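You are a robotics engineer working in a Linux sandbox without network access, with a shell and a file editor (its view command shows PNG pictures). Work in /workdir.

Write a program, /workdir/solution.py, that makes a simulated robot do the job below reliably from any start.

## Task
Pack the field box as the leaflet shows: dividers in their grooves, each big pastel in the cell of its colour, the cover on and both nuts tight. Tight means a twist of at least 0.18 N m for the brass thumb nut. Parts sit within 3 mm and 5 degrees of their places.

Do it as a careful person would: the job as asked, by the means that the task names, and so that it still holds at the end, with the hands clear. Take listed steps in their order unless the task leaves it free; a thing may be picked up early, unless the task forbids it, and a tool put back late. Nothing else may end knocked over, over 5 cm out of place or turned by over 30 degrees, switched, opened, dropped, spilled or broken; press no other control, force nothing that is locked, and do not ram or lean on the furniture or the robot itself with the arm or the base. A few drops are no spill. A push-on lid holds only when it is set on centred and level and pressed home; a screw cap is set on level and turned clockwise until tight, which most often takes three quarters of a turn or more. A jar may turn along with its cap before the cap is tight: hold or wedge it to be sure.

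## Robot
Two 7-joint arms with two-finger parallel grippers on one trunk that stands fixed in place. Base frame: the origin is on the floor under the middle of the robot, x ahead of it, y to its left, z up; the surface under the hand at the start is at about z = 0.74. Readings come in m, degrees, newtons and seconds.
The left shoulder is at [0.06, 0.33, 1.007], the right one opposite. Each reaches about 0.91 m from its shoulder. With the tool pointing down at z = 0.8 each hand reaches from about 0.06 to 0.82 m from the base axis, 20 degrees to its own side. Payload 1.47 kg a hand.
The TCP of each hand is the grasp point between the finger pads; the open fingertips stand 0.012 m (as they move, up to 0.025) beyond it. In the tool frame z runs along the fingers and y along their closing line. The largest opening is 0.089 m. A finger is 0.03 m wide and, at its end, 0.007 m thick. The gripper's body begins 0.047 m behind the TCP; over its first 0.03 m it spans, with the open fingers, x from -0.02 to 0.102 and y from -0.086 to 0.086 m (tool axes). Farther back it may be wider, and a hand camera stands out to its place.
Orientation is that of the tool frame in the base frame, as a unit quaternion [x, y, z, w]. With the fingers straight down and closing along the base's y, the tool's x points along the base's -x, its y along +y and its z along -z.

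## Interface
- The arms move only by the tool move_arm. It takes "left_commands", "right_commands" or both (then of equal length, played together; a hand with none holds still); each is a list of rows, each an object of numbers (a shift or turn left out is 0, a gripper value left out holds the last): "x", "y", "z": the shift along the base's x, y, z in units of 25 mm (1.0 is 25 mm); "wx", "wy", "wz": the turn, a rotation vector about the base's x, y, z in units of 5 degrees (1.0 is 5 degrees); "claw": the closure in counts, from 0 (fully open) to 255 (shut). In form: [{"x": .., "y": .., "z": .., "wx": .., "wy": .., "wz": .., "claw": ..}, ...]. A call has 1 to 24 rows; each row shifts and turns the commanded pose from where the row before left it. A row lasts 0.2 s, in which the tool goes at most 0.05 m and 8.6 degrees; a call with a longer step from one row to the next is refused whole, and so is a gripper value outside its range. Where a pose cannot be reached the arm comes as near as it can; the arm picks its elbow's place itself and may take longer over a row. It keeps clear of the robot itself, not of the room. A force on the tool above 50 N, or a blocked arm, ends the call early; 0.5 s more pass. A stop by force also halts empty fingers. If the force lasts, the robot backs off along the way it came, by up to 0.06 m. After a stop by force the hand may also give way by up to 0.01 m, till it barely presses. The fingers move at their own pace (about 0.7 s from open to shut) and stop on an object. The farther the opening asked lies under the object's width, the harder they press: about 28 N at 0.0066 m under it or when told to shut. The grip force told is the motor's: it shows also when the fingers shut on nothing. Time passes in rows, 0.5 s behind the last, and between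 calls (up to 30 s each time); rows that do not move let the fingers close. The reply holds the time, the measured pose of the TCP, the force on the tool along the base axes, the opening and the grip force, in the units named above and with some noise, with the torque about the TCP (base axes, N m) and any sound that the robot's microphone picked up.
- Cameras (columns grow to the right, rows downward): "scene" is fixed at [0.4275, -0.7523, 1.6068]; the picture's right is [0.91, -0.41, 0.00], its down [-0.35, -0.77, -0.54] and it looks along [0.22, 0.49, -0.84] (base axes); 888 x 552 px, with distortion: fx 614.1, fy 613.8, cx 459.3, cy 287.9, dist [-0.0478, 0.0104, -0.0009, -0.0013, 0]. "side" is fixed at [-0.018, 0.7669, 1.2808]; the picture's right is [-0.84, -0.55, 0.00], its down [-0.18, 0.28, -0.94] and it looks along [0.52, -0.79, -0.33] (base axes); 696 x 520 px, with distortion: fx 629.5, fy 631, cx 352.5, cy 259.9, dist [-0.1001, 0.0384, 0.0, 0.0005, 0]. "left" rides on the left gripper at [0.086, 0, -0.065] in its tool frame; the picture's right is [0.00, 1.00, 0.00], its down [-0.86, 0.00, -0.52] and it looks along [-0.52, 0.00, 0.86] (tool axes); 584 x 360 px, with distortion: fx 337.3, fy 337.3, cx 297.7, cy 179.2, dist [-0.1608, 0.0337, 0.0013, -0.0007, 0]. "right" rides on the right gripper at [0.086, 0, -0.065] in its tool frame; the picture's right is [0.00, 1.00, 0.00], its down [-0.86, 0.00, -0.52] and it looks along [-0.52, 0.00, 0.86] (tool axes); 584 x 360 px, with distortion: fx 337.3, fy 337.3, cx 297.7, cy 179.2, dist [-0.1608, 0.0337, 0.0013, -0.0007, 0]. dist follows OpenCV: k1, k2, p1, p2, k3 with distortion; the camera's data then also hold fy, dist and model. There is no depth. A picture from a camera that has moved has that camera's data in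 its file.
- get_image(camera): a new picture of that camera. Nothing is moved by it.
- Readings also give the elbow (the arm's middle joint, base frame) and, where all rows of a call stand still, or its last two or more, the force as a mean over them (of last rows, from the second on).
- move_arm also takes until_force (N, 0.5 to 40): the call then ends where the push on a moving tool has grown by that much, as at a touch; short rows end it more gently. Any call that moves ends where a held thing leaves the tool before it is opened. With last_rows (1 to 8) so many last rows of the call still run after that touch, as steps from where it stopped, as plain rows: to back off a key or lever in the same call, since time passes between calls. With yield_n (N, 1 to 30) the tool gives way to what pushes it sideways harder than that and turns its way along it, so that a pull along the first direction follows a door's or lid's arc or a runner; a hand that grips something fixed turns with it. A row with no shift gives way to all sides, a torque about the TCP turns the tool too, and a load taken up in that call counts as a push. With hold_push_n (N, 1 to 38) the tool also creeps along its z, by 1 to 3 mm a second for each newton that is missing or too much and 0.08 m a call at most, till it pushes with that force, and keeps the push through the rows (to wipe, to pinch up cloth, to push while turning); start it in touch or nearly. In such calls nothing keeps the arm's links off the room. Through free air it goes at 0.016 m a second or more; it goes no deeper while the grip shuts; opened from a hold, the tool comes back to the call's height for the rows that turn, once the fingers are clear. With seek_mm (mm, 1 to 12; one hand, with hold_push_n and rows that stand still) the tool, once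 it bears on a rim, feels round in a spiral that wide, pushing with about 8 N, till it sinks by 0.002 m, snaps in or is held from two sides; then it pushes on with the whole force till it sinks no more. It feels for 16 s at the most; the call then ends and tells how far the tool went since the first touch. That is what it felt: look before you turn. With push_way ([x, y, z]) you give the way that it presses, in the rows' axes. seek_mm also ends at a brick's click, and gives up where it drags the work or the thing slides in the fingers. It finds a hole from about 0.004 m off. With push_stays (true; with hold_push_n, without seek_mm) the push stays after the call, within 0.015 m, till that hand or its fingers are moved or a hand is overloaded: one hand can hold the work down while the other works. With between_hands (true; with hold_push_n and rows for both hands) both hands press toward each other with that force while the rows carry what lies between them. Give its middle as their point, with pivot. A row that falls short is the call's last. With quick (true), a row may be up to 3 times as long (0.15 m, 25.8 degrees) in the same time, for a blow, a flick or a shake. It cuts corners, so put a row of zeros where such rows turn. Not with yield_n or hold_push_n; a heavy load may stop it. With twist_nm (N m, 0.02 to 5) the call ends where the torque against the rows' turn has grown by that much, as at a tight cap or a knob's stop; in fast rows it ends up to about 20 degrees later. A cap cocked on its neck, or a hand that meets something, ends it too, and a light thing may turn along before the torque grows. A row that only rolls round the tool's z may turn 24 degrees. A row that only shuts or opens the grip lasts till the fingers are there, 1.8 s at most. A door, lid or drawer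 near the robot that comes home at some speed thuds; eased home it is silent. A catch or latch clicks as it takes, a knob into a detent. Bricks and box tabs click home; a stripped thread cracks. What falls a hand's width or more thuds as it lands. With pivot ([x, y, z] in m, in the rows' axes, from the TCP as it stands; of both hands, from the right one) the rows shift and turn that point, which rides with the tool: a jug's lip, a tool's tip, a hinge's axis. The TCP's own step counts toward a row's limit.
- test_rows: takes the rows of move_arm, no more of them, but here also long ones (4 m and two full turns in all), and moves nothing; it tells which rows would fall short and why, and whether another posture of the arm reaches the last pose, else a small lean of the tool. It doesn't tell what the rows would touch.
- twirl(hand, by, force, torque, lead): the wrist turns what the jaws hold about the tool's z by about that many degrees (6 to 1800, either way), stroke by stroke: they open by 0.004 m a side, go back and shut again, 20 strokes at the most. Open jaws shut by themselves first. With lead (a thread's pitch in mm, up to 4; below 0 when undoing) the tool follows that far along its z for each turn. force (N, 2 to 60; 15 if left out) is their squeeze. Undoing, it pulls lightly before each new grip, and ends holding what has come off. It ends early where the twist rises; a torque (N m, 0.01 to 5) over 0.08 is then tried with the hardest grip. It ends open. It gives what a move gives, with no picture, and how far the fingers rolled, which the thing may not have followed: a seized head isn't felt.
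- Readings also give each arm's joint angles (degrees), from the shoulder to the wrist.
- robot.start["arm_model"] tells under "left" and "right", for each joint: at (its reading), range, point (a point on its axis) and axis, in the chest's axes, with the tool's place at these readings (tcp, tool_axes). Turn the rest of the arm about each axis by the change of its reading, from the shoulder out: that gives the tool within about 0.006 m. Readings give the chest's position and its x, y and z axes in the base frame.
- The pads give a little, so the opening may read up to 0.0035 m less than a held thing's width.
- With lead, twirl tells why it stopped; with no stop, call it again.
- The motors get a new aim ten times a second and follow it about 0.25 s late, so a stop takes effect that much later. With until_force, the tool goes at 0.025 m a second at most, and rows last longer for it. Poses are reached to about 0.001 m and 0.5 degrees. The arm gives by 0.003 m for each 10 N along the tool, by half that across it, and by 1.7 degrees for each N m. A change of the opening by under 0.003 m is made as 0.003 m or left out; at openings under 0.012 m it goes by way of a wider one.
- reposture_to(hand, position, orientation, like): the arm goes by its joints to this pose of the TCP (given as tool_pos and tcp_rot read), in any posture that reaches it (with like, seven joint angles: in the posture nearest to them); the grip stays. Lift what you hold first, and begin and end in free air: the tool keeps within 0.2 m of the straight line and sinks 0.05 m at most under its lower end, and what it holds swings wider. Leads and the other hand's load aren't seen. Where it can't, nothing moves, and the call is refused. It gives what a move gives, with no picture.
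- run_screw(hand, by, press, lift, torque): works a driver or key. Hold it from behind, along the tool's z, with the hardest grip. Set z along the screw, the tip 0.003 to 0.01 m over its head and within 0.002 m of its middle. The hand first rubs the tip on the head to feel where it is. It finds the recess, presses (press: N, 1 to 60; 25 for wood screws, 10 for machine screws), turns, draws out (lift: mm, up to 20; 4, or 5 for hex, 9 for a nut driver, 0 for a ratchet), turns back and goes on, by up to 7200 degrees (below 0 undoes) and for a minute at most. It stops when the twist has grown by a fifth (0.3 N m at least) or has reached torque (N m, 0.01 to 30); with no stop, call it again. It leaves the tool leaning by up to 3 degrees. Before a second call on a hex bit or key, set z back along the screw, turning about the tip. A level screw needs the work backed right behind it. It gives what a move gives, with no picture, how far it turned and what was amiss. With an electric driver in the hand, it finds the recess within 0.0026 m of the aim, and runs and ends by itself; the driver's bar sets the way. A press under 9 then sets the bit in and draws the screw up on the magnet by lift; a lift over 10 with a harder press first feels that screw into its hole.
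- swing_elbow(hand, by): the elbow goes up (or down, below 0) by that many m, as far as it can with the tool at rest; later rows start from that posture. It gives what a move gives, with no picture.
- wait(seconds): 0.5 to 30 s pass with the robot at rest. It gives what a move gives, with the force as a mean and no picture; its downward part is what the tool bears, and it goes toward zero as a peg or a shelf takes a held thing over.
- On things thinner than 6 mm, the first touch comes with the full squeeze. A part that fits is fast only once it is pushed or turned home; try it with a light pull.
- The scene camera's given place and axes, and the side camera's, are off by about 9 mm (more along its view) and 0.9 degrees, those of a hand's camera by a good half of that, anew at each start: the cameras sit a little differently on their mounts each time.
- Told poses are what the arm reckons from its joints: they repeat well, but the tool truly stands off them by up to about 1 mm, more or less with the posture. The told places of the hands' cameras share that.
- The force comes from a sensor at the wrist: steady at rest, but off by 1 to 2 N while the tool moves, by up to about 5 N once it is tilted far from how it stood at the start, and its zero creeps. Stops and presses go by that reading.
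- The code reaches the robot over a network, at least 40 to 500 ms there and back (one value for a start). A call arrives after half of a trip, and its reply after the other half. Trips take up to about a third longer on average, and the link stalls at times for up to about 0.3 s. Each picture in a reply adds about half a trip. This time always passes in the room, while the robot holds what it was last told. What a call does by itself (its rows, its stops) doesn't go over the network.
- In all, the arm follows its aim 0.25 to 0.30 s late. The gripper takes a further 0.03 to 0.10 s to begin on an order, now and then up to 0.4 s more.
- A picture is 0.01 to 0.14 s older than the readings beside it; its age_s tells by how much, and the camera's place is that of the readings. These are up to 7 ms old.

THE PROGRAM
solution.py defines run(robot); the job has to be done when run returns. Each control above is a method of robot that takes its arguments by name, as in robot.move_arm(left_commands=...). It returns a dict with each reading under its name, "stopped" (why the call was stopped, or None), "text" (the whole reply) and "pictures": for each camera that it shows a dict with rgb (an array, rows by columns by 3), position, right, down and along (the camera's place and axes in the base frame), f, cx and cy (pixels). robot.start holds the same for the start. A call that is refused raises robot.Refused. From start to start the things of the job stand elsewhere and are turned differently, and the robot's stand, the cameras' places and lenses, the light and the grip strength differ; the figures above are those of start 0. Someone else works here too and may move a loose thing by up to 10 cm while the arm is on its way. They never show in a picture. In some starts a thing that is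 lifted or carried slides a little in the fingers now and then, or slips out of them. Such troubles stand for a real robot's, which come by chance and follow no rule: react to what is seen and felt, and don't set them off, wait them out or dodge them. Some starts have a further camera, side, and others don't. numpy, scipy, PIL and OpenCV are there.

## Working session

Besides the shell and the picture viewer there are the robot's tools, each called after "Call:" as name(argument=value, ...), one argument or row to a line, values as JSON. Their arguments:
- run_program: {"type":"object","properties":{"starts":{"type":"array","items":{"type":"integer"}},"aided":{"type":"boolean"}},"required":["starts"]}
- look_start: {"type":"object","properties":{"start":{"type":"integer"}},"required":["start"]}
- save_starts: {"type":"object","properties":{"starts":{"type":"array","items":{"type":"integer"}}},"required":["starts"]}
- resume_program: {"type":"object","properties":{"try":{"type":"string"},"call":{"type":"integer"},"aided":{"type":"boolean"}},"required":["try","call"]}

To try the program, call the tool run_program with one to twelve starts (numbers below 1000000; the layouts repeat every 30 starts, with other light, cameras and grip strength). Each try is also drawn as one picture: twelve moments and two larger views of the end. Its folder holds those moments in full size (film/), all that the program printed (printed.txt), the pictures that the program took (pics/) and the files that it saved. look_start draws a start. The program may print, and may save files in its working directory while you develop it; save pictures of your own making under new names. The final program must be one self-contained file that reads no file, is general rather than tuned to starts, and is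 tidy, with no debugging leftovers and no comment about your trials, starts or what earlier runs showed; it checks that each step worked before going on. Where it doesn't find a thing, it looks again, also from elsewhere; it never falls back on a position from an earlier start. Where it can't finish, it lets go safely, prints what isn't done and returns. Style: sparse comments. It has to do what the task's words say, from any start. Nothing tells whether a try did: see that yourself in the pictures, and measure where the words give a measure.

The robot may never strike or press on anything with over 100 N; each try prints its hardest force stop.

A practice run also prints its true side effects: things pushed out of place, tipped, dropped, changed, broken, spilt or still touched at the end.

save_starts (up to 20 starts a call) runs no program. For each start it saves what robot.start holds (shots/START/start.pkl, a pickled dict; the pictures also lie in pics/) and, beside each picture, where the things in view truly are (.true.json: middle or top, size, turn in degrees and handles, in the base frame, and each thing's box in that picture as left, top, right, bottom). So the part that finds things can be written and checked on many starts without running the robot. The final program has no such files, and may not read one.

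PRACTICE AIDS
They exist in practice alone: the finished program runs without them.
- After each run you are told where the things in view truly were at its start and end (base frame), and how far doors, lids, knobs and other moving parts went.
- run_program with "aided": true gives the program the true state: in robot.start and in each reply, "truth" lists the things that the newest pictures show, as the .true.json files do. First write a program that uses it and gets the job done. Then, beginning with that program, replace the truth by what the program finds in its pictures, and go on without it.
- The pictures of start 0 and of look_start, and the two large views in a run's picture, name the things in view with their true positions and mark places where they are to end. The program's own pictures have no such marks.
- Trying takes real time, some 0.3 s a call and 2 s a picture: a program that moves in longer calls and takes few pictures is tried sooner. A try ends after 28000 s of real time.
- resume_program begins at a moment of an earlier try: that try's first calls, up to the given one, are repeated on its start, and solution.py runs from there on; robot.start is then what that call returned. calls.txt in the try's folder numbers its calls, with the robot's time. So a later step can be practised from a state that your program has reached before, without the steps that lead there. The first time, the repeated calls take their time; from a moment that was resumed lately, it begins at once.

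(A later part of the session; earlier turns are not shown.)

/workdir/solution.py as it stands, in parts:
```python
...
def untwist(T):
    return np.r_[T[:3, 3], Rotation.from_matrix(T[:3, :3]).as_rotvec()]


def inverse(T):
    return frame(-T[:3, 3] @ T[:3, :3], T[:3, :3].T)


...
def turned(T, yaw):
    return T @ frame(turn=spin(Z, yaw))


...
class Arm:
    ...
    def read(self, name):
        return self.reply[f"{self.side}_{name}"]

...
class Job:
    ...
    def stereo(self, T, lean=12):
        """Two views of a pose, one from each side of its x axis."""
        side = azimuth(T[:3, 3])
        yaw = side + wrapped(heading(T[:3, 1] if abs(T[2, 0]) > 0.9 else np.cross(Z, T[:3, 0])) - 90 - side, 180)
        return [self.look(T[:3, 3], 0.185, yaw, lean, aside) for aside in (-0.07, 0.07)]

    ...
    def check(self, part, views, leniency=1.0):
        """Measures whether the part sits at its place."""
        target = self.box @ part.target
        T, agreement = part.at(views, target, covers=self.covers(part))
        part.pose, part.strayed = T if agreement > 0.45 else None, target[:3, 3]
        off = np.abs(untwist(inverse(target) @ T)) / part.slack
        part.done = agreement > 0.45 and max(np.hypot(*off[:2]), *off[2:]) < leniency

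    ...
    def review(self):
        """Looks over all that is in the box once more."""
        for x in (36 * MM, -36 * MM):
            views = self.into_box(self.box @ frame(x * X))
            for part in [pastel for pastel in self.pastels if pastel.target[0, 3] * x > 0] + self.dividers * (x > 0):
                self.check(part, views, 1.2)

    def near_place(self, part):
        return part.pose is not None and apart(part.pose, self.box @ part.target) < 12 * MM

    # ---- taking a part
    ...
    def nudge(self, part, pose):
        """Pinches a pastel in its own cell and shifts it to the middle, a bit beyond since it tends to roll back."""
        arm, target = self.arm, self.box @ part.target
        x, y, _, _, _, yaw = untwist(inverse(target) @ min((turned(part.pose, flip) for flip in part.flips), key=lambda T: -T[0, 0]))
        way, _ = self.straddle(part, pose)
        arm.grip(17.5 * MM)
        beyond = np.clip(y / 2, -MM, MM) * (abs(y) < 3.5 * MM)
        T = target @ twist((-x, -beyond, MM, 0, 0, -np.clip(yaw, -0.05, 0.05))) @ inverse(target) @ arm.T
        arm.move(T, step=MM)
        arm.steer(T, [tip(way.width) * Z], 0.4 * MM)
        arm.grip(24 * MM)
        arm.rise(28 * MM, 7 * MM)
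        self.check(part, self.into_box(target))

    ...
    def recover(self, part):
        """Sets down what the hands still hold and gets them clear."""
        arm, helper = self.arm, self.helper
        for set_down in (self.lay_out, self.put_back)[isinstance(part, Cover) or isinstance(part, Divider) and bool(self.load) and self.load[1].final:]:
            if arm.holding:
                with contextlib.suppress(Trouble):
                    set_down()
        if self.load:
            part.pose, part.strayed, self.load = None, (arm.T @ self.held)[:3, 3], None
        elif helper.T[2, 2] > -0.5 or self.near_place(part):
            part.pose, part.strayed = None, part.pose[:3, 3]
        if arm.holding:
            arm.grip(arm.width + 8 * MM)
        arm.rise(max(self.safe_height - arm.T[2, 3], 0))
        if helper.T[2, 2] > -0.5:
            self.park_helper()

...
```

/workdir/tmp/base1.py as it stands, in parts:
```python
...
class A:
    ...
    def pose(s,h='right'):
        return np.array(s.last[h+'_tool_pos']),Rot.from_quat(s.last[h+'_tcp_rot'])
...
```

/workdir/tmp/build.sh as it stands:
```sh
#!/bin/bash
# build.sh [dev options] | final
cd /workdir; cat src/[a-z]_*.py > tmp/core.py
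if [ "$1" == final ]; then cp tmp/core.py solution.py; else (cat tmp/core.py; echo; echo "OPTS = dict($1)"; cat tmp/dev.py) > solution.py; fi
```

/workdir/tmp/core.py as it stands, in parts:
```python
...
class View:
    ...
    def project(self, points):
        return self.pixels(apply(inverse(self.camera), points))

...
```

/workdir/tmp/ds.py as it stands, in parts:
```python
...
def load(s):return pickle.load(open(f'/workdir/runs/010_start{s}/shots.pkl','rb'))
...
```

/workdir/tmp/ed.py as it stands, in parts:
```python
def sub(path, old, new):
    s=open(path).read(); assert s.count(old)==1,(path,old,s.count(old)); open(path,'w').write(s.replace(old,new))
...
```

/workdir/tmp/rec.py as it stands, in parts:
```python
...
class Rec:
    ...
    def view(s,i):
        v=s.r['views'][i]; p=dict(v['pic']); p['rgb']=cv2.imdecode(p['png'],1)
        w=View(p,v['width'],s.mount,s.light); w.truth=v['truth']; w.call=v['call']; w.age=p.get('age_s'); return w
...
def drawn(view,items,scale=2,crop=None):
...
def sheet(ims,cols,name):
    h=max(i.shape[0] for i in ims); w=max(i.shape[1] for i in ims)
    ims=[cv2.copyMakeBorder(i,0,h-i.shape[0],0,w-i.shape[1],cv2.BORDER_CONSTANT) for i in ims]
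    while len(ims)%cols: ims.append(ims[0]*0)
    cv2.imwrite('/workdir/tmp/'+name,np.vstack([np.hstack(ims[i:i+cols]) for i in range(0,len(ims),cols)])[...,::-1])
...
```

```bash
cd /workdir && grep -h "in place .* pastel" runs/02[0-3]_*/log.txt runs/01[1-9]_*/log.txt | grep -o "tilt[0-9]*" | sort | uniq -c | sort -k2; echo; grep -v "^    " runs/024_start5/log.txt | cut -c1-200 | head -90; grep -n "def pastel_shape" -A14 src/c_shapes.py
```

```text
     92 tilt0
      2 tilt176
      4 tilt179
     12 tilt27
     10 tilt28
     12 tilt29
      6 tilt30
      3 tilt75

== green pastel call 197 t=370 real=365
  located green pastel (505.8 -420.8 758.6 y5.0 p20.1 t20.1)  ERR(-0.2 1.2 -0.4 y1.0 tilt22)
  chose 1.13 [499.1 -421.3 781.5|0.3 -4.1 5.0] rel [1.6 0.0 23.8|0.0 16.0 0.0] (0.0225, 0.034, False, 0.0) [ -6  -3   3 145   3  26 -10]
== green pastel call 214 t=404 real=396
   sight green pastel strayed 2 views to 4 r 0.03 (542.3 -244.3 760.3 y89.5 p-0.0 t0.0)  ERR(0.3 0.7 -0.7 y0.5 tilt0) cpu 1
  located green pastel (542.3 -244.3 760.3 y89.5 p-0.0 t0.0)  ERR(0.3 0.7 -0.7 y0.5 tilt0)
  chose 0.00 [542.3 -246.0 784.1|18.0 -0.2 89.5] rel [-1.8 0.0 23.8|0.0 -18.0 0.0] (0.0225, 0.034, True, 0.0) [-20   0  26 137  17  42 -97]
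   held [0.0 -0.0 -0.0|0.0 -0.0 0.0] 0.55  ERR(-0.0 0.6 -1.5 y0.9 tilt7)
TIDY green pastel held w22.0 z802.0 hy-0.1 (0.2 -0.8 y-1 t7)
== teal pastel call 254 t=464 real=472
  located teal pastel (603.6 -323.7 760.4 y10.3 p-0.0 t0.0)  ERR(0.6 1.3 -0.6 y-0.7 tilt0)
  chose 0.20 [602.4 -323.9 784.1|2.2 -11.8 10.3] rel [-1.2 0.0 23.7|0.0 -12.0 0.0] (0.0225, 0.034, True, 0.0) [  6  12   1 125   0  30  -2]
   held [0.0 0.0 -0.0|-0.0 0.0 0.0] 0.53  ERR(0.2 0.7 -0.4 y0.1 tilt0)
TIDY teal pastel held w22.4 z801.2 hy-0.0 (0.2 -0.5 y0 t0)
== blue pastel call 294 t=520 real=540
  located blue pastel (768.7 -482.5 760.5 y0.9 p0.0 t0.0)  ERR(0.7 1.5 -0.5 y0.9 tilt0)
  chose 0.00 [766.9 -482.5 784.3|0.3 -18.0 0.9] rel [-1.8 0.0 23.8|0.0 -18.0 0.0] (0.0225, 0.034, True, 0.0) [-6 43 -1 76  2 48 -9]
   held [0.0 -0.0 -0.0|0.0 0.0 -0.0] 0.33  ERR(1.2 1.1 -0.4 y0.9 tilt0)
TIDY blue pastel held w22.8 z801.0 hy-0.2 (-1.0 -0.8 y-1 t0)
== purple pastel call 336 t=581 real=604
  located purple pastel (668.6 -425.7 760.4 y0.2 p-0.0 t0.0)  ERR(0.6 1.3 -0.6 y0.2 tilt0)
  chose 0.00 [666.8 -425.7 784.2|0.1 -18.0 0.2] rel [-1.8 0.0 23.8|0.0 -18.0 0.0] (0.0225, 0.034, True, 0.0) [ -1  24  -1 108   1  36  -4]
   held [0.0 -0.0 -0.0|-0.0 0.0 0.0] 0.46  ERR(-0.5 0.4 -1.0 y-0.8 tilt2)
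TIDY purple pastel held w22.0 z802.0 hy0.0 (0.1 -0.8 y1 t2)
== yellow pastel call 386 t=648 real=679
  located yellow pastel (669.1 -482.8 760.3 y0.2 p-0.0 t0.0)  ERR(1.1 1.2 -0.7 y0.2 tilt0)
  chose 0.00 [667.3 -482.8 784.1|0.1 -18.0 0.2] rel [-1.8 0.0 23.8|0.0 -18.0 0.0] (0.0225, 0.034, True, 0.0) [ -7  25  -1 106   3  36 -11]
   held [0.0 0.0 -0.0|-0.0 0.0 0.0] 0.58  ERR(0.7 0.9 -1.2 y0.6 tilt0)
TIDY yellow pastel held w22.4 z802.3 hy0.1 (-0.4 -0.7 y0 t3)
== orange pastel call 438 t=720 real=776
  located orange pastel (729.9 -546.8 760.0 y83.7 p0.0 t0.0)  ERR(0.9 2.2 -1.0 y-0.3 tilt0)
  chose 0.00 [730.1 -545.0 783.8|-17.9 2.0 -96.3] rel [-1.8 0.0 23.8|0.0 -18.0 0.0] (0.0225, 0.034, True, 0.0) [  0  58 -25  53   9  57  82]
   held [0.0 0.0 -0.0|-0.0 0.0 -0.0] 0.46  ERR(-1.3 0.7 -1.1 y0.3 tilt0)
TIDY orange pastel held w22.8 z801.1 hy-0.0 (1.3 -0.7 y0 t0)
== red pastel call 477 t=776 real=859
  located red pastel (668.6 -368.9 760.5 y0.1 p-0.0 t0.0)  ERR(0.6 1.1 -0.5 y0.1 tilt0)
  chose 0.00 [666.9 -368.9 784.3|0.0 -18.0 0.1] rel [-1.8 0.0 23.8|0.0 -18.0 0.0] (0.0225, 0.034, True, 0.0) [  2  24   0 108  -1  35   3]
   held [0.0 -0.0 -0.0|0.0 0.0 0.0] 0.49  ERR(0.0 0.3 -0.3 y0.2 tilt0)
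TIDY red pastel held w22.0 z801.3 hy-0.7 (0.1 -1.6 y0 t0)
== brown pastel call 525 t=841 real=953
  located brown pastel (768.5 -425.6 760.4 y0.8 p-0.0 t0.0)  ERR(0.5 1.4 -0.6 y0.8 tilt0)
  chose 0.00 [766.7 -425.6 784.2|0.3 -18.0 0.8] rel [-1.8 0.0 23.8|0.0 -18.0 0.0] (0.0225, 0.034, True, 0.0) [-2 42  0 78  0 47 -3]
   held [0.0 0.0 -0.0|-0.0 -0.0 0.0] 0.57  ERR(0.5 0.4 -0.8 y0.5 tilt0)
TIDY brown pastel held w22.8 z802.1 hy-0.3 (-0.1 -0.7 y-1 t0)
END t=900 cpu=11 ['cover', 'nut', 'nut']
120:def pastel_shape():
121-    """x runs along it; its back is flattened."""
122-    rings = [ring(r, s * x, 24) for r, x in ((11, 26), (8, 29)) for s in (1, -1)]
123-    return Shape(rounds=[np.minimum(np.concatenate(rings)[:, [2, 0, 1]], (99, 99, 10))], spacing=3)
124-
125-
126-def nut_shape():
127-    """The origin is its middle; z points from the boss to the top face."""
128-    drums = ((12.8, (-3.5, 7.5)), (7.9, (-7.5, -3.5)))
129-    lines = [closed(ring(r, z, n)) for r, z, n in ((3.1, 7.5, 12), (3.1, -7.5, 12), (12.8, 7.5, 24), (7.9, -7.5, 16))]
130-    blocks = [slab(x * r, y * r, z) for r, z in drums for x, y in ((0.92, 0.38), (0.7, 0.7), (0.38, 0.92))]
131-    return Shape(lines, blocks, [np.r_[ring(r, z[0], 24), ring(r, z[1], 24)] for r, z in drums], spacing=3)
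132-
133-
134-def stud_shape():
```

```bash
cd /workdir && ls shots | head -40; python - <<'E'
import json,glob
f=sorted(glob.glob('shots/0/pics/*.true.json'))
print(f)
d=json.load(open(f[0]))
for t in (d['things'] if isinstance(d,dict) else d):
    if 'pastel' in t['name'] or 'box' in t['name']: print(t)
print([k for k in d] if isinstance(d,dict) else '')
E
cat tmp/rec.py
```

```text
0
1
10
11
12
13
14
15
16
17
18
19
2
20
21
22
23
24
25
26
27
28
29
3
4
5
6
7
8
9
['shots/0/pics/000_left.true.json', 'shots/0/pics/000_right.true.json', 'shots/0/pics/000_scene.true.json', 'shots/0/pics/000_side.true.json']
{'name': 'big yellow pastel', 'centre': [0.668, -0.484, 0.761], 'size': [0.06, 0.023, 0.02], 'yaw': 0.0, 'tilt': 0, 'foot_top_z': [0.751, 0.771]}
{'name': 'big orange pastel', 'centre': [0.768, -0.541, 0.761], 'size': [0.06, 0.023, 0.02], 'yaw': 0.0, 'tilt': 0, 'foot_top_z': [0.751, 0.771]}
{'name': 'big red pastel', 'centre': [0.632, -0.366, 0.762], 'size': [0.06, 0.022, 0.02], 'yaw': -69.0, 'tilt': 12, 'foot_top_z': [0.749, 0.774], 'box': [-13, 209, 9, 233]}
{'name': 'big brown pastel', 'centre': [0.768, -0.427, 0.761], 'size': [0.059, 0.023, 0.02], 'yaw': 0.0, 'tilt': 0, 'foot_top_z': [0.751, 0.771], 'box': [-11, 271, 14, 306]}
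{'name': 'big green pastel', 'centre': [0.609, -0.594, 0.757], 'size': [0.06, 0.023, 0.02], 'yaw': -69.0, 'tilt': 17, 'foot_top_z': [0.738, 0.776]}
{'name': 'big teal pastel', 'centre': [0.768, -0.37, 0.761], 'size': [0.059, 0.022, 0.02], 'yaw': 0.0, 'tilt': 0, 'foot_top_z': [0.751, 0.771], 'box': [13, 273, 42, 308]}
{'name': 'big blue pastel', 'centre': [0.768, -0.484, 0.761], 'size': [0.06, 0.023, 0.02], 'yaw': 0.0, 'tilt': 0, 'foot_top_z': [0.751, 0.771]}
{'name': 'big purple pastel', 'centre': [0.668, -0.427, 0.761], 'size': [0.059, 0.022, 0.02], 'yaw': 0.0, 'tilt': 0, 'foot_top_z': [0.751, 0.771]}
{'name': 'field box cover', 'centre': [0.741, 0.055, 0.767], 'size': [0.22, 0.158, 0.032], 'yaw': -90.0, 'tilt': 0, 'foot_top_z': [0.751, 0.783], 'box': [217, 243, 395, 323]}
['time_s', 'things']
import sys,pickle,os
sys.path.insert(0,'/workdir/tmp')
os.system('cat /workdir/src/[a-z]_*.py > /workdir/tmp/core.py')
from core import *
import core
class Rec:
        s.r=pickle.load(open('/workdir/runs/%s/rec.pkl'%path,'rb')); s.events=s.r['events']; s.mount=s.r['mount']; s.light=s.r['light']; s.box=s.r['box']
    def view(s,i):
        v=s.r['views'][i]; p=dict(v['pic']); p['rgb']=cv2.imdecode(p['png'],1)
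        w=View(p,v['width'],s.mount,s.light); w.truth=v['truth']; w.call=v['call']; w.age=p.get('age_s'); return w
def F(T):
    v = untwist(T); return '[%s|%s]' % (' '.join('%5.1f' % x for x in v[:3] * 1e3), ' '.join('%5.1f' % x for x in np.degrees(v[3:])))
def O(T):
    return 'None' if T is None else '(%s y%.1f p%.1f t%.1f)' % (' '.join('%.1f' % x for x in T[:3, 3] * 1e3), heading(T[:3, 0]), 90 - angle(T[:3, 0], Z), angle(T[:3, 2], Z))
def drawn(view,items,scale=2,crop=None):
    im=cv2.resize(np.clip(view.rgb,0,255).astype(np.uint8),None,fx=scale,fy=scale,interpolation=cv2.INTER_CUBIC)
    for shape,T,col in items:
        pts,halves,_=shape.seen_from(apply(inverse(T),view.camera[:3,3]))
        ok=view.shows(apply(T,pts))
        for p,h in zip(pts[ok],halves[ok]):
            a,b=((view.project(apply(T,[p-h*.5,p+h*.5]))+.5)*scale-.5)
            cv2.line(im,tuple(np.int32(a*16)),tuple(np.int32(b*16)),col,1,cv2.LINE_AA,4)
    if crop: im=im[crop[1]*scale:crop[3]*scale,crop[0]*scale:crop[2]*scale]
    return im
def sheet(ims,cols,name):
    h=max(i.shape[0] for i in ims); w=max(i.shape[1] for i in ims)
    ims=[cv2.copyMakeBorder(i,0,h-i.shape[0],0,w-i.shape[1],cv2.BORDER_CONSTANT) for i in ims]
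    while len(ims)%cols: ims.append(ims[0]*0)
    cv2.imwrite('/workdir/tmp/'+name,np.vstack([np.hstack(ims[i:i+cols]) for i in range(0,len(ims),cols)])[...,::-1])
class Fake:
    start=pickle.load(open('/workdir/shots/0/start.pkl','rb')); Refused=KeyError
def job_of(R,state=None,box=None):
    j=Job(Fake()); j.mount,j.light,j.box=R.mount,R.light,R.box if box is None else box
    for p,q in zip(j.parts,state or []): p.__dict__.update(q)
    return j
def things(views):
    out={}
    for v in views:
        t=v.truth or []
        for x in t: out[(x['name'],tuple(np.round(x['centre'],2)))]=x
    return list(out.values())
def err(p,T,th):
    tr=[t for t in th if p.name in t['name'] and 'yaw' in t]
    if T is None or not tr: return None
    c=T[:3,3]+T[:3,2]*(-.0125 if 'div' in p.name else .0105 if 'cover' in p.name else 0)
    t=min(tr,key=lambda t:np.linalg.norm(t['centre']-c)); return (c-t['centre'])*1e3,t
```

```bash
cd /workdir/tmp && cat > w1.py <<'E'
from rec import *
R=Rec('026_start5')
ims=[]
for e in R.events:
    if e['kind']=='placed' and e['name'] in('teal pastel','red pastel'):
        row=[]
        for i in (e['view']-1,e['view']):
            v=R.view(i); t=[t for t in v.truth if t['name'].endswith(e['name'])][0]
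            c=v.project(e['T'][None,:3,3])[0].astype(int)
            im=drawn(v,[],3,(c[0]-45,c[1]-65,c[0]+45,c[1]+65)); cv2.putText(im,'t%d'%t['tilt'],(5,20),0,.7,(255,255,255),2)
            row.append(im)
        ims.append((e['name'],t['tilt'],np.hstack(row)))
print([(a,b) for a,b,_ in ims])
sel=[ims[i][2] for i in (1,3,4,6,7,9)]
sheet(sel,3,'a.png')
E
python w1.py
```

```text
[('teal pastel', 28), ('teal pastel', 28), ('red pastel', 29), ('red pastel', 29), ('teal pastel', 28), ('teal pastel', 0), ('teal pastel', 0), ('red pastel', 29), ('red pastel', 0), ('red pastel', 0)]
```

View /workdir/tmp/a.png

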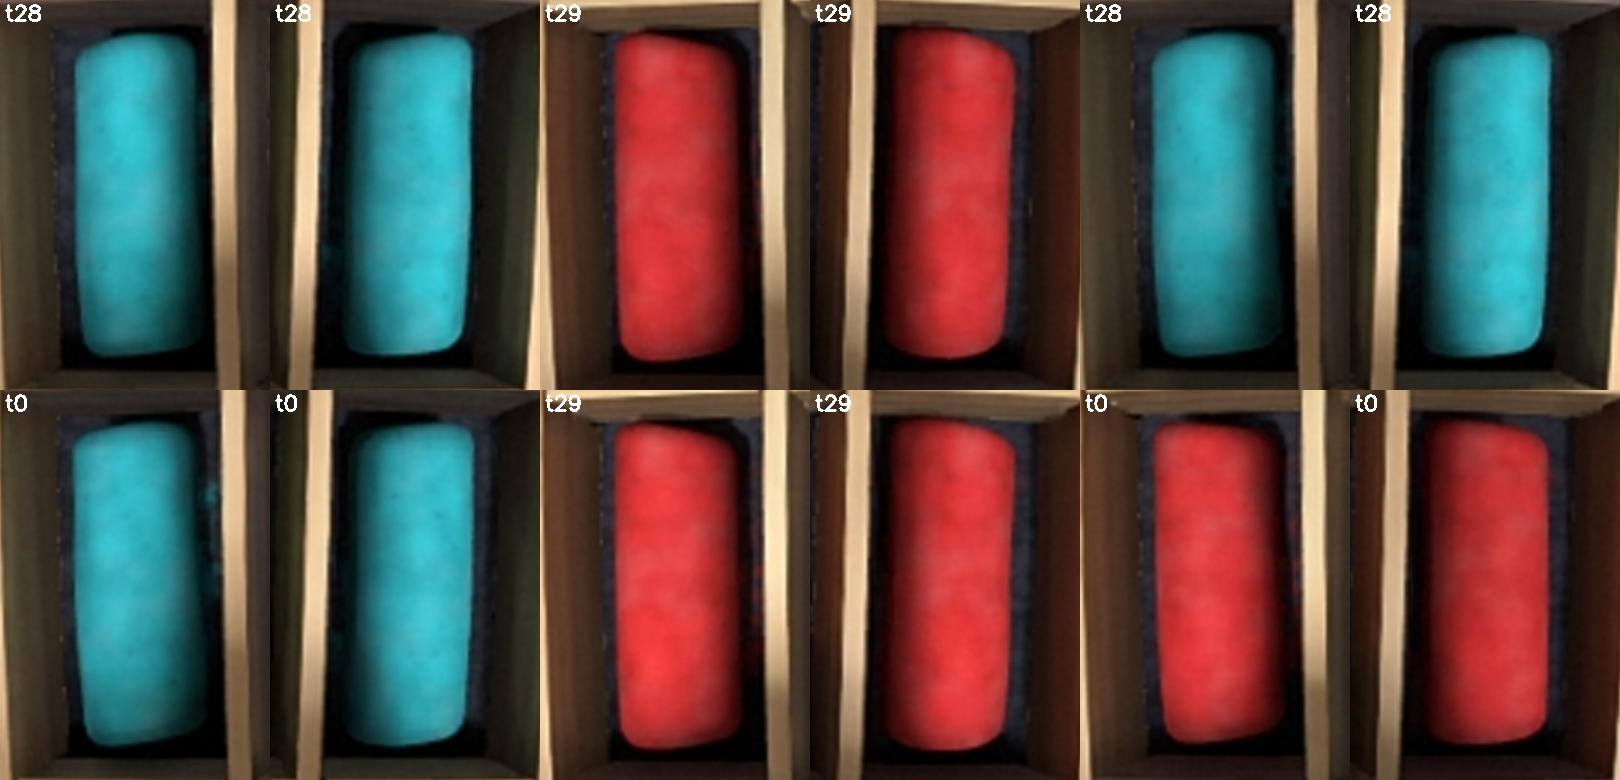

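```bash
cd /workdir/tmp && cat ed.py && cp -r ../src src_v3 && cat > e8.py <<'E'
from ed import *
sub(J,'''                self.check(part, views, 1.2)
''','''                self.check(part, views, 1.2)
        for part in self.dividers:
            if not part.done:
                self.check(part, self.stereo(self.box @ part.target), 1.4)
''')
sub(J,'''        for set_down in (self.lay_out, self.put_back)[isinstance(part, Cover) or isinstance(part, Divider) and bool(self.load) and self.load[1].final:]:
''','''        upright_divider = isinstance(part, Divider) and self.load and self.load[1].final
        for set_down in [self.put_back] if upright_divider or part is self.cover else [self.lay_out, self.put_back]:
''')
sub(J,'''        x, y, _, _, _, yaw = untwist(inverse(target) @ min((turned(part.pose, flip) for flip in part.flips), key=lambda T: -T[0, 0]))
''','''        x, y, *_, yaw = untwist(inverse(target) @ turned(part.pose, 180 * (part.pose[0, 0] < 0)))
''')
E
python e8.py && cd .. && bash tmp/build.sh "limit=2600, no_twirl=1, drop=dict(Pastel=.6,Cover=1,Nut=1), fuse=(3,45)" && python -c "import ast;ast.parse(open('solution.py').read())"
```

```text
def sub(path, old, new):
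    s=open(path).read(); assert s.count(old)==1,(path,old,s.count(old)); open(path,'w').write(s.replace(old,new))
def between(path,a,b,new):
    s=open(path).read(); i=s.index(a); j=s.index(b,i+1) if b else len(s); open(path,'w').write(s[:i]+new+s[j:])
G,A,C,V,E,P,J=['/workdir/src/'+n+'.py' for n in 'a_geo b_arm c_shapes d_view e_site f_parts g_job'.split()]; D='/workdir/tmp/dev.py'
```

Call:
run_program(
  starts=[11,12,13,14],
  aided=true,
)

```text
start 11: the program ran to its end; ended at 1263 s after 832 calls; force stops 0; side effects: none; picture: runs/027_start11/film.png
truly, at the start (base frame, m): long divider middle [0.598, -0.2, 0.763], turned -90.0 degrees; short divider middle [0.613, 0.06, 0.763], turned -90.0 degrees; short divider middle [0.555, 0.06, 0.763], turned -90.0 degrees; short divider middle [0.568, -0.46, 0.763], turned -90.0 degrees; big yellow pastel middle [0.499, -0.441, 0.757], turned 166.0 degrees; big orange pastel middle [0.615, -0.521, 0.761], turned -101.0 degrees; big red pastel middle [0.668, -0.37, 0.761], turned 0.0 degrees; big brown pastel middle [0.768, -0.427, 0.761], turned 0.0 degrees; big green pastel middle [0.7, -0.523, 0.761], turned -110.0 degrees; big teal pastel middle [0.768, -0.37, 0.761], turned 0.0 degrees; big blue pastel middle [0.768, -0.484, 0.761], turned 0.0 degrees; big purple pastel middle [0.635, -0.426, 0.761], turned 175.0 degrees; field box cover middle [0.738, 0.082, 0.767], turned 98.0 degrees; brass thumb nut middle [0.494, -0.231, 0.747], turned -52.0 degrees; brass thumb nut middle [0.488, -0.34, 0.747], turned 22.0 degrees
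truly, at the end (base frame, m): long divider middle [0.731, -0.2, 0.771], turned 90.0 degrees; short divider middle [0.731, -0.156, 0.771], turned -180.0 degrees; short divider middle [0.732, -0.2, 0.771], turned -180.0 degrees; short divider middle [0.731, -0.244, 0.771], turned 0.0 degrees; big yellow pastel middle [0.695, -0.133, 0.769], turned 180.0 degrees; big orange pastel middle [0.697, -0.179, 0.769], turned 1.0 degrees; big red pastel middle [0.697, -0.223, 0.769], turned 0.0 degrees; big brown pastel middle [0.696, -0.268, 0.77], turned 1.0 degrees; big green pastel middle [0.769, -0.132, 0.769], turned 180.0 degrees; big teal pastel middle [0.769, -0.178, 0.77], turned 1.0 degrees; big blue pastel middle [0.768, -0.222, 0.769], turned 0.0 degrees; big purple pastel middle [0.767, -0.265, 0.769], turned 180.0 degrees; field box cover middle [0.732, -0.2, 0.801], turned 91.0 degrees; brass thumb nut middle [0.732, -0.3, 0.804], turned 106.0 degrees; brass thumb nut middle [0.731, -0.101, 0.804], turned -67.0 degrees; walnut field box middle [0.731, -0.2, 0.777], turned -90.0 degrees
green pastel: it slipped out of the fingers
blue pastel: it slipped out of the fingers
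yellow pastel: it slipped out of the fingers
cover: it slipped out of the fingers
nut: it slipped out of the fingers
nut: it slipped out of the fingers
The field box is packed.

start 12: the program ran to its end; ended at 1706 s after 955 calls; force stops 0; side effects: none; picture: runs/027_start12/film.png
truly, at the start (base frame, m): long divider middle [0.548, -0.2, 0.763], turned -90.0 degrees; short divider middle [0.563, 0.06, 0.763], turned -90.0 degrees; short divider middle [0.505, 0.06, 0.763], turned -90.0 degrees; short divider middle [0.518, -0.46, 0.763], turned -90.0 degrees; big yellow pastel middle [0.618, -0.484, 0.761], turned 0.0 degrees; big orange pastel middle [0.556, -0.616, 0.75], turned -152.0 degrees; big red pastel middle [0.618, -0.37, 0.761], turned 0.0 degrees; big brown pastel middle [0.718, -0.427, 0.761], turned 0.0 degrees; big green pastel middle [0.451, -0.522, 0.758], turned 145.0 degrees; big teal pastel middle [0.718, -0.37, 0.761], turned 0.0 degrees; big blue pastel middle [0.639, -0.595, 0.75], turned -180.0 degrees; big purple pastel middle [0.569, -0.438, 0.761], turned -163.0 degrees; field box cover middle [0.691, 0.055, 0.767], turned -90.0 degrees; brass thumb nut middle [0.453, -0.317, 0.751], turned 78.0 degrees; brass thumb nut middle [0.496, -0.081, 0.758], turned 154.0 degrees; packing board middle [0.623, -0.2, 0.749], turned -90.0 degrees
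truly, at the end (base frame, m): long divider middle [0.68, -0.199, 0.771], turned 90.0 degrees; short divider middle [0.68, -0.155, 0.771], turned -180.0 degrees; short divider middle [0.68, -0.243, 0.771], turned -180.0 degrees; short divider middle [0.68, -0.199, 0.771], turned 0.0 degrees; big yellow pastel middle [0.645, -0.134, 0.769], turned 0.0 degrees; big orange pastel middle [0.645, -0.176, 0.769], turned 179.0 degrees; big red pastel middle [0.646, -0.22, 0.769], turned 0.0 degrees; big brown pastel middle [0.645, -0.264, 0.769], turned 0.0 degrees; big green pastel middle [0.717, -0.131, 0.769], turned 179.0 degrees; big teal pastel middle [0.716, -0.177, 0.769], turned 1.0 degrees; big blue pastel middle [0.718, -0.22, 0.769], turned -180.0 degrees; big purple pastel middle [0.717, -0.265, 0.769], turned -180.0 degrees; field box cover middle [0.681, -0.199, 0.801], turned -90.0 degrees; brass thumb nut middle [0.681, -0.298, 0.804], turned 144.0 degrees; brass thumb nut middle [0.583, -0.034, 0.758], turned 22.0 degrees; packing board middle [0.623, -0.2, 0.749], turned -90.0 degrees
green pastel: it slipped out of the fingers
blue pastel: it slipped out of the fingers
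purple pastel: it slipped out of the fingers
yellow pastel: it slipped out of the fingers
red pastel: it slipped out of the fingers
cover: it slipped out of the fingers
cover: the fingers met something
nut: it slipped out of the fingers
nut: it does not go on its stud
.py", line 1555, in pack
    self.advance(part, put)
    ~~~~~~~~~~~~^^^^^^^^^^^
  File "solution.py", line 1707, in advance
    if time.time() - T0 > OPTS.get('limit', 4000): raise SystemError('limit')
                                                   ^^^^^^^^^^^^^^^^^^^^^^^^^^
SystemError: limit

start 13: the program ran to its end; ended at 1550 s after 1206 calls; force stops 0; side effects: none; picture: runs/027_start13/film.png
truly, at the start (base frame, m): long divider middle [0.598, -0.2, 0.763], turned -90.0 degrees; short divider middle [0.613, 0.06, 0.763], turned -90.0 degrees; short divider middle [0.555, 0.06, 0.763], turned -90.0 degrees; short divider middle [0.568, -0.46, 0.763], turned -90.0 degrees; big yellow pastel middle [0.625, -0.501, 0.761], turned 83.0 degrees; big orange pastel middle [0.673, -0.596, 0.75], turned 4.0 degrees; big red pastel middle [0.668, -0.37, 0.761], turned 0.0 degrees; big brown pastel middle [0.768, -0.427, 0.761], turned 0.0 degrees; big green pastel middle [0.563, -0.609, 0.75], turned 155.0 degrees; big teal pastel middle [0.768, -0.37, 0.761], turned 0.0 degrees; big blue pastel middle [0.799, -0.48, 0.761], turned -178.0 degrees; big purple pastel middle [0.668, -0.427, 0.761], turned 0.0 degrees; field box cover middle [0.741, 0.055, 0.767], turned -90.0 degrees; brass thumb nut middle [0.55, -0.35, 0.758], turned 89.0 degrees; brass thumb nut middle [0.46, -0.189, 0.747], turned -36.0 degrees; packing board middle [0.673, -0.2, 0.749], turned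 -90.0 degrees
truly, at the end (base frame, m): long divider middle [0.73, -0.2, 0.771], turned 90.0 degrees; short divider middle [0.73, -0.156, 0.771], turned -180.0 degrees; short divider middle [0.73, -0.2, 0.771], turned -180.0 degrees; short divider middle [0.731, -0.244, 0.771], turned 0.0 degrees; big yellow pastel middle [0.695, -0.137, 0.769], turned -179.0 degrees; big orange pastel middle [0.695, -0.178, 0.77], turned -1.0 degrees; big red pastel middle [0.696, -0.222, 0.769], turned 2.0 degrees; big brown pastel middle [0.694, -0.268, 0.77], turned 1.0 degrees; big green pastel middle [0.764, -0.136, 0.769], turned -176.0 degrees; big teal pastel middle [0.767, -0.173, 0.769], turned 0.0 degrees; big blue pastel middle [0.766, -0.221, 0.769], turned 1.0 degrees; big purple pastel middle [0.766, -0.265, 0.769], turned 0.0 degrees; field box cover middle [0.73, -0.201, 0.801], turned -90.0 degrees; brass thumb nut middle [0.698, -0.287, 0.798], turned -127.0 degrees; brass thumb nut middle [0.633, -0.035, 0.758], turned -158.0 degrees; packing board middle [0.673, -0.2, 0.749], turned -90.0 degrees
short divider: it slipped out of the fingers
blue pastel: it slipped out of the fingers
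orange pastel: it slipped out of the fingers
nut: it slipped out of the fingers
nut: it does not go on its stud
.py", line 1555, in pack
    self.advance(part, put)
    ~~~~~~~~~~~~^^^^^^^^^^^
  File "solution.py", line 1707, in advance
    if time.time() - T0 > OPTS.get('limit', 4000): raise SystemError('limit')
                                                   ^^^^^^^^^^^^^^^^^^^^^^^^^^
SystemError: limit

start 14: the program ran to its end; ended at 1353 s after 855 calls; force stops 0; side effects: none; picture: runs/027_start14/film.png
truly, at the start (base frame, m): long divider middle [0.598, -0.2, 0.763], turned -90.0 degrees; short divider middle [0.613, 0.06, 0.763], turned -90.0 degrees; short divider middle [0.555, 0.06, 0.763], turned -90.0 degrees; short divider middle [0.568, -0.46, 0.763], turned -90.0 degrees; big yellow pastel middle [0.501, -0.515, 0.758], turned -10.0 degrees; big orange pastel middle [0.616, -0.467, 0.761], turned -178.0 degrees; big red pastel middle [0.668, -0.37, 0.761], turned 0.0 degrees; big brown pastel middle [0.768, -0.427, 0.761], turned 0.0 degrees; big green pastel middle [0.656, -0.595, 0.75], turned -8.0 degrees; big teal pastel middle [0.768, -0.37, 0.761], turned 0.0 degrees; big blue pastel middle [0.741, -0.6, 0.75], turned 10.0 degrees; big purple pastel middle [0.668, -0.427, 0.761], turned 0.0 degrees; field box cover middle [0.741, 0.055, 0.767], turned -90.0 degrees; brass thumb nut middle [0.603, -0.358, 0.758], turned 171.0 degrees; brass thumb nut middle [0.504, -0.28, 0.752], turned -36.0 degrees; packing board middle [0.673, -0.2, 0.749], turned -90.0 degrees
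truly, at the end (base frame, m): long divider middle [0.731, -0.199, 0.771], turned 90.0 degrees; short divider middle [0.73, -0.155, 0.771], turned 180.0 degrees; short divider middle [0.73, -0.243, 0.771], turned 180.0 degrees; short divider middle [0.73, -0.199, 0.771], turned -180.0 degrees; big yellow pastel middle [0.697, -0.133, 0.769], turned 1.0 degrees; big orange pastel middle [0.695, -0.177, 0.769], turned 180.0 degrees; big red pastel middle [0.694, -0.221, 0.769], turned 179.0 degrees; big brown pastel middle [0.694, -0.266, 0.77], turned 1.0 degrees; big green pastel middle [0.767, -0.133, 0.769], turned -1.0 degrees; big teal pastel middle [0.766, -0.179, 0.769], turned 0.0 degrees; big blue pastel middle [0.768, -0.221, 0.769], turned 179.0 degrees; big purple pastel middle [0.766, -0.263, 0.769], turned 2.0 degrees; field box cover middle [0.73, -0.199, 0.801], turned -90.0 degrees; brass thumb nut middle [0.696, -0.33, 0.758], turned -73.0 degrees; brass thumb nut middle [0.731, -0.1, 0.798], turned -26.0 degrees; walnut field box middle [0.731, -0.199, 0.777], turned -90.0 degrees
green pastel: it slipped out of the fingers
blue pastel: it slipped out of the fingers
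yellow pastel: it slipped out of the fingers
red pastel: it slipped out of the fingers
cover: it slipped out of the fingers
nut: it slipped out of the fingers
nut: the fingers have no room round it
nut: the fingers have no room round it
nut: the fingers have no room round it
nut: the fingers have no room round it
nut: the fingers have no room round it
nut: it slipped out of the fingers
nut: the fingers have no room round it
nut: the fingers have no room round it
nut: the fingers have no room round it
nut: the fingers have no room round it
nut: the fingers have no room round it
nut: the fingers have no room round it
Not done: nut
```

```bash
cd /workdir && grep -v "^    " runs/027_start13/log.txt | grep -v "^   held\|chose\|squared" | cut -c1-170 | tail -120
```

```text
all; missing []
box (731.1 -200.0 784.2 y-0.0 p-0.0 t0.0) mount [-0.7 0.1 1.8|0.2 -0.2 -0.2] (array([ 95.24866 ,  98.53836 , 104.271805], dtype=float32), np.float32(1.0817316)) ['green',
== long divider call 21 t=39 real=106
  located long divider (598.0 -200.0 775.7 y90.0 p-0.0 t0.0)  ERR(-0.0 -0.0 0.2 y-0.0 tilt0)
  in place long divider True [-0.2 -0.1 -0.4|-0.0 0.1 -0.2] 0.90  OFF(-0.3 0.0 -13.4 y0) ERR(0.3 -0.3 0.5 y-0.3 tilt0)
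== short divider call 64 t=135 real=219
  located short divider (613.3 60.1 775.8 y89.9 p-0.0 t0.0)  ERR(0.3 0.1 0.3 y-0.1 tilt0)
  in place short divider True [0.2 -0.2 -0.2|0.0 0.0 -0.1] 0.89  OFF(0.0 0.0 -13.5 y0) ERR(0.4 -0.6 0.3 y-0.1 tilt0)
== short divider call 290 t=395 real=841
  located short divider (555.1 60.1 775.6 y90.0 p-0.0 t0.0)  ERR(0.1 0.1 0.1 y-0.0 tilt0)
  !! move: it slipped out of the fingers
== short divider call 304 t=416 real=866
   sight short divider strayed 3 views to 28 r 0.17 (621.4 -51.8 751.3 y62.4 p0.7 t87.4)  ERR(-0.7 0.0 -2.2 y-0.6 tilt90) cpu 11
   sight short divider strayed 2 views to 30 r 0.03 (621.6 -52.3 752.4 y62.7 p-0.1 t88.2)  ERR(-0.5 -0.5 -1.0 y-0.3 tilt90) cpu 3
  located short divider (621.6 -52.3 752.4 y62.7 p-0.1 t88.2)  ERR(-0.5 -0.5 -1.0 y-0.3 tilt90)
  in place short divider True [1.4 0.0 -0.6|0.0 0.0 0.2] 0.91  OFF(1.0 0.0 -13.5 y0) ERR(0.5 -0.5 -0.1 y0.1 tilt0)
== short divider call 367 t=531 real=1048
  located short divider (568.1 -460.0 775.3 y89.9 p-0.0 t0.0)  ERR(0.1 0.0 -0.2 y-0.1 tilt0)
  in place short divider True [-0.6 0.2 -0.5|-0.0 0.1 -0.1] 0.90  OFF(1.0 0.0 -13.5 y0) ERR(-1.5 -0.2 0.4 y-0.2 tilt0)
== green pastel call 409 t=590 real=1141
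  located green pastel (563.6 -609.6 749.9 y155.0 p0.0 t0.0)  ERR(0.6 -0.6 -0.1 y-0.0 tilt149)
  in place green pastel False [0.2 -7.0 1.0|0.0 -0.0 -2.8] 0.57  OFF(0.0 -8.0 0.0 y-3) ERR(0.3 -0.0 1.0 y0.1 tilt151)
== green pastel call 433 t=627 real=1183
  in place green pastel True [-1.1 -1.1 1.3|0.0 0.0 3.4] 0.60  OFF(-1.0 -2.0 0.0 y4) ERR(0.1 -0.0 1.0 y-0.8 tilt151)
== teal pastel call 463 t=660 real=1233
  located teal pastel (768.6 -369.9 760.7 y-0.6 p-0.0 t0.0)  ERR(0.6 0.1 -0.3 y-0.6 tilt0)
  in place teal pastel False [3.2 -1.0 1.0|-0.0 -0.0 -2.3] 0.59  OFF(4.0 -1.0 1.0 y-2) ERR(-0.8 -0.4 -0.3 y-0.6 tilt28)
== teal pastel call 488 t=694 real=1274
  in place teal pastel True [0.3 -0.0 1.3|0.0 -0.0 -0.6] 0.65  OFF(1.0 0.0 1.0 y-1) ERR(-0.8 -0.2 -0.3 y0.2 tilt28)
== blue pastel call 504 t=714 real=1303
  located blue pastel (798.1 -481.2 760.5 y3.0 p-0.0 t0.0)  ERR(-0.9 -0.2 -0.5 y-0.0 tilt6)
  ** forced drop of blue pastel row 3 of 6
  !! move: it slipped out of the fingers
== blue pastel call 519 t=736 real=1326
   sight blue pastel strayed 3 views to 62 r 0.17 (823.9 -346.4 761.0 y117.4 p-1.2 t1.2)  ERR(-0.1 0.6 0.0 y-0.6 tilt179) cpu 4
   sight blue pastel strayed 2 views to 64 r 0.03 (823.6 -346.1 760.7 y117.5 p-0.6 t0.6)  ERR(-0.4 0.9 -0.3 y-0.5 tilt179) cpu 1
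  located blue pastel (823.6 -346.1 760.7 y117.5 p-0.6 t0.6)  ERR(-0.4 0.9 -0.3 y-0.5 tilt179)
== blue pastel call 542 t=772 real=1371
   sight blue pastel strayed 2 views to 67 r 0.03 (601.8 -320.4 760.5 y89.2 p-0.0 t0.0)  ERR(-0.2 -0.4 -0.5 y-0.8 tilt179) cpu 1
  located blue pastel (601.8 -320.4 760.5 y89.2 p-0.0 t0.0)  ERR(-0.2 -0.4 -0.5 y-0.8 tilt179)
  in place blue pastel False [2.4 -1.3 0.9|0.0 0.0 -2.0] 0.59  OFF(2.0 -1.0 0.0 y-2) ERR(0.3 -0.6 0.8 y-0.2 tilt179)
== blue pastel call 568 t=812 real=1417
  in place blue pastel True [-0.1 -0.2 1.0|0.0 0.0 0.5] 0.57  OFF(-1.0 0.0 0.0 y0) ERR(0.7 -0.5 0.7 y0.3 tilt179)
== purple pastel call 584 t=832 real=1447
  located purple pastel (668.3 -427.0 760.8 y0.0 p-0.0 t0.0)  ERR(0.3 -0.0 -0.2 y0.0 tilt0)
  in place purple pastel True [-1.0 0.9 0.7|0.0 0.0 -0.4] 0.62  OFF(-1.0 1.0 0.0 y-1) ERR(-0.4 -0.2 0.5 y0.5 tilt0)
== yellow pastel call 608 t=865 real=1485
  located yellow pastel (625.3 -501.6 760.8 y83.4 p-0.0 t0.0)  ERR(0.3 -0.6 -0.2 y0.4 tilt0)
  in place yellow pastel False [-0.8 2.4 1.8|0.0 -0.0 0.1] 0.60  OFF(-1.1 3.2 0.3 y0) ERR(0.2 -0.8 1.5 y-0.0 tilt0)
== yellow pastel call 632 t=899 real=1526
  in place yellow pastel True [0.7 -0.6 -0.1|0.0 0.0 0.5] 0.60  OFF(1.2 -0.7 0.5 y1) ERR(-0.5 0.1 -0.6 y-0.6 tilt0)
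== orange pastel call 652 t=922 real=1558
  located orange pastel (672.9 -596.5 749.5 y3.0 p0.0 t0.0)  ERR(-0.1 -0.5 -0.5 y-1.0 tilt0)
  ** forced drop of orange pastel row 6 of 9
  !! move: it slipped out of the fingers
== orange pastel call 667 t=948 real=1586
   sight orange pastel strayed 3 views to 93 r 0.17 (638.4 -458.6 761.9 y48.7 p3.1 t3.1)  ERR(-0.6 -0.6 -1.1 y-0.3 tilt6) cpu 4
   sight orange pastel strayed 2 views to 95 r 0.03 (638.6 -458.6 761.9 y49.1 p3.1 t3.1)  ERR(-0.4 -0.6 -1.1 y0.1 tilt6) cpu 1
  located orange pastel (638.6 -458.6 761.9 y49.1 p3.1 t3.1)  ERR(-0.4 -0.6 -1.1 y0.1 tilt6)
  in place orange pastel False [-2.6 -2.1 0.8|-0.0 -0.0 -0.4] 0.70  OFF(-1.8 -1.5 1.4 y-1) ERR(-0.7 -0.6 -0.6 y0.5 tilt25)
== orange pastel call 703 t=1000 real=1648
  in place orange pastel True [-0.3 1.2 1.3|-0.0 0.0 -0.7] 0.72  OFF(0.3 1.2 1.5 y-1) ERR(-0.6 -0.0 -0.2 y0.1 tilt25)
== red pastel call 718 t=1020 real=1673
  located red pastel (668.5 -370.1 760.5 y0.1 p-0.0 t0.0)  ERR(0.5 -0.1 -0.5 y0.1 tilt0)
  in place red pastel True [0.0 0.4 0.4|0.0 0.0 1.9] 0.56  OFF(1.3 1.2 -0.1 y2) ERR(-1.3 -0.8 0.5 y-0.3 tilt0)
== brown pastel call 742 t=1052 real=1709
  located brown pastel (768.5 -426.8 761.1 y0.5 p-0.0 t0.0)  ERR(0.5 0.2 0.1 y0.5 tilt0)
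  in place brown pastel True [-1.3 -1.4 0.1|-0.0 0.0 0.2] 0.57  OFF(-0.6 -1.7 1.3 y1) ERR(-0.7 0.3 -1.1 y-0.9 tilt28)
  in place green pastel True [-1.3 -0.7 0.6|0.0 -0.0 3.5] 0.66  OFF(-1.0 -1.0 0.0 y4) ERR(-0.4 -0.2 0.1 y-0.7 tilt151)
  in place teal pastel True [0.7 0.1 1.1|-0.0 -0.0 -0.1] 0.74  OFF(1.0 0.0 1.0 y0) ERR(-0.5 -0.4 -0.3 y-0.3 tilt28)
  in place blue pastel True [-0.2 -0.2 1.1|0.0 -0.0 1.1] 0.63  OFF(-1.0 0.0 0.0 y0) ERR(0.5 -0.7 0.7 y1.0 tilt179)
  in place purple pastel True [-1.0 0.7 0.3|-0.0 0.0 -0.9] 0.57  OFF(-1.0 1.0 0.0 y-1) ERR(-0.4 -0.7 -0.1 y-0.1 tilt0)
  in place long divider True [-0.5 0.2 -0.7|0.0 0.3 0.2] 0.89  OFF(0.0 0.0 -13.5 y0) ERR(-0.5 -0.9 -0.1 y0.1 tilt0)
  in place short divider True [-0.3 0.0 -0.6|-0.0 0.0 0.0] 0.87  OFF(-1.0 0.0 -13.5 y0) ERR(0.6 -0.4 -0.0 y-0.1 tilt0)
  in place short divider True [-0.6 0.2 -0.4|0.0 0.1 0.0] 0.85  OFF(-1.0 0.0 -13.5 y0) ERR(0.2 -0.2 0.2 y-0.1 tilt0)
  in place short divider True [-0.0 0.6 -0.4|0.0 0.2 0.0] 0.89  OFF(0.0 0.0 -13.5 y0) ERR(-0.4 0.2 0.2 y-0.1 tilt0)
  in place yellow pastel True [0.5 -1.3 0.6|-0.0 0.0 0.7] 0.67  OFF(1.1 -1.6 0.5 y1) ERR(-0.6 0.4 0.1 y-0.4 tilt0)
  in place orange pastel True [-0.5 1.4 0.9|-0.0 -0.0 -1.0] 0.73  OFF(0.2 1.4 1.5 y-1) ERR(-0.7 0.0 -0.6 y-0.2 tilt25)
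  in place red pastel True [0.1 0.6 0.8|0.0 0.0 1.1] 0.59  OFF(1.3 1.4 0.5 y2) ERR(-1.2 -0.8 0.3 y-1.1 tilt0)
  in place brown pastel True [-0.9 -1.1 0.9|0.0 -0.0 1.6] 0.64  OFF(-0.6 -1.6 1.5 y1) ERR(-0.3 0.5 -0.6 y0.5 tilt28)
== cover call 779 t=1098 real=1765
  located cover (741.2 54.8 756.1 y-0.1 p-0.3 t0.3)  ERR(0.2 -0.2 -0.4 y-0.1 tilt0)
  in place cover True [-0.2 -0.9 0.0|-0.1 0.7 0.1] 0.80  OFF(-1.0 -1.0 10.5 y0) ERR(0.6 -0.3 -0.5 y-0.1 tilt0)
== nut call 810 t=1138 real=1818
  located nut (550.3 -350.2 758.5 y-0.0 p-0.0 t0.0)  ERR(0.3 -0.2 0.5 y1.0 tilt0)
   stud [0.1 0.6 0.0|-0.0 -0.0 0.0] 0.96
  ** forced drop of nut row 6 of 7
  !! move: it slipped out of the fingers
== nut call 934 t=1263 real=2142
   sight nut strayed 3 views to 130 r 0.17 (731.1 -298.7 804.6 y0.0 p-0.0 t0.0)  OFF(-0.1 0.4 6.0 y-13) ERR(0.1 -0.7 0.6 y13.0 tilt0) cpu 2
   sight nut strayed 2 views to 132 r 0.03 (730.9 -298.5 803.8 y-0.0 p-0.0 t0.0)  OFF(-0.1 0.4 6.0 y-13) ERR(-0.1 -0.5 -0.2 y13.0 tilt0) cpu 0
  located nut (730.9 -298.5 803.8 y-0.0 p-0.0 t0.0)  OFF(-0.1 0.4 6.0 y-13) ERR(-0.1 -0.5 -0.2 y13.0 tilt0)
  nut on  OFF(-0.1 0.4 6.0 y-13) ERR(-0.1 -0.5 -0.2 y13.0 tilt0)
== nut call 949 t=1292 real=2186
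  located nut (460.1 -189.2 747.1 y0.0 p-0.0 t0.0)  ERR(0.1 -0.2 0.1 y36.0 tilt0)
   stud [0.1 0.5 -0.0|-0.0 0.0 -0.0] 0.94
  ** forced drop of nut row 7 of 8
  !! put_nut: it does not go on its stud
== nut call 1206 t=1550 real=3075
Traceback (most recent call last):
  File "solution.py", line 1739, in run
  File "solution.py", line 1593, in run
  File "solution.py", line 1587, in work
  File "solution.py", line 1555, in pack
  File "solution.py", line 1707, in advance
SystemError: limit

END t=1550 cpu=85 ['nut']
```

```bash
cd /workdir && awk '/== nut call 810/,/== nut call 934/' runs/027_start13/log.txt | cut -c1-170 | head -90
```

```text
== nut call 810 t=1138 real=1818
  located nut (550.3 -350.2 758.5 y-0.0 p-0.0 t0.0)  ERR(0.3 -0.2 0.5 y1.0 tilt0)
  chose 0.00 [550.3 -350.2 779.1|-0.0 0.0 -0.0] rel [0.0 0.0 20.6|0.0 0.0 0.0] (0.025500000000000002, 0.038, True, 0.0) [  4   5   1 135  -2  27   9]
    820 r grip 0.0 -> 26.1 F [-0.4, -0.6, 0.6] z 779.8
   held [0.2 -0.0 -0.0|-0.0 -0.0 0.0] 0.92  ERR(0.5 -0.1 -0.0 y0.1 tilt0)
   stud [0.1 0.6 0.0|-0.0 -0.0 0.0] 0.96
  ** forced drop of nut row 6 of 7
    827 steered [ 0.1 -0.1] 834.2
    828 r feel [730.8 -299.7 834.2|-0.3 0.0 -14.9] e [0.  0.  5.4] [0. 0. 0.] F [0.3, -0.4, 0.9] w 26.1 TOUCH 
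    831 steered [ 0.2 -0.2] 834.2
    832 r feel [730.4 -300.2 834.2|0.1 -0.1 -15.4] e [0.  0.  5.4] [0.  0.1 0. ] F [0.5, -0.9, 0.8] w 26.1 TOUCH 
    845 steered [ 0.5 -0.5] 834.0
    846 r feel [731.3 -299.7 834.0|-0.2 -0.3 -14.9] e [0.  0.  5.2] [-0.  -0.1  0. ] F [-0.1, -0.9, 0.8] w 26.1 TOUCH 
    859 steered [-0.4 -0. ] 833.9
    860 r feel [730.4 -300.5 833.9|0.1 -0.2 -15.1] e [0.  0.  5.1] [0. 0. 0.] F [0.6, 0.2, 1.2] w 26.1 TOUCH 
    873 steered [ 0.3 -0.8] 834.1
    874 r feel [730.1 -300.2 834.1|-0.0 -0.3 -15.1] e [0.  0.  5.3] [0. 0. 0.] F [0.1, -2.2, 0.8] w 26.1 TOUCH 
    887 steered [ 0.1 -0.3] 834.0
    888 r feel [730.2 -300.2 834.0|-0.1 -0.1 -15.2] e [0.  0.  5.2] [0. 0. 0.] F [0.9, -3.1, 0.0] w 26.1 TOUCH 
    901 steered [0.2 0.4] 834.1
    902 r feel [730.2 -300.0 834.1|-0.1 0.0 -15.2] e [-0.1  0.1  5.3] [-0.2  0.   0. ] F [1.1, 2.2, 0.9] w 26.1 TOUCH 
    911 steered [ 0.1 -0.3] 834.6
    912 r feel [730.2 -300.2 834.6|0.0 0.0 -15.3] e [-0.1  0.   5.8] [ 0.   0.2 -0.1] F [0.0, -1.1, 1.6] w 26.1 TOUCH 
    918 steered [-0.   0.2] 834.4
    919 r feel [729.9 -300.2 834.3|0.1 -0.1 -15.1] e [-0.2  0.   5.5] [ 0.2 -0.1  0. ] F [0.3, 0.8, 1.3] w 26.1 TOUCH 
    927 steered [ 0.1 -0.3] 834.7
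    928 r feel [730.5 -300.3 834.7|0.0 0.1 -15.2] e [0.  0.  5.9] [0. 0. 0.] F [0.3, -1.0, 1.3] w 26.1 TOUCH 
  !! move: it slipped out of the fingers
      932 STOP stopped in row 1 (right hand): the held thing left the tool; the commanded pose is now the measured one
== nut call 934 t=1263 real=2142
```

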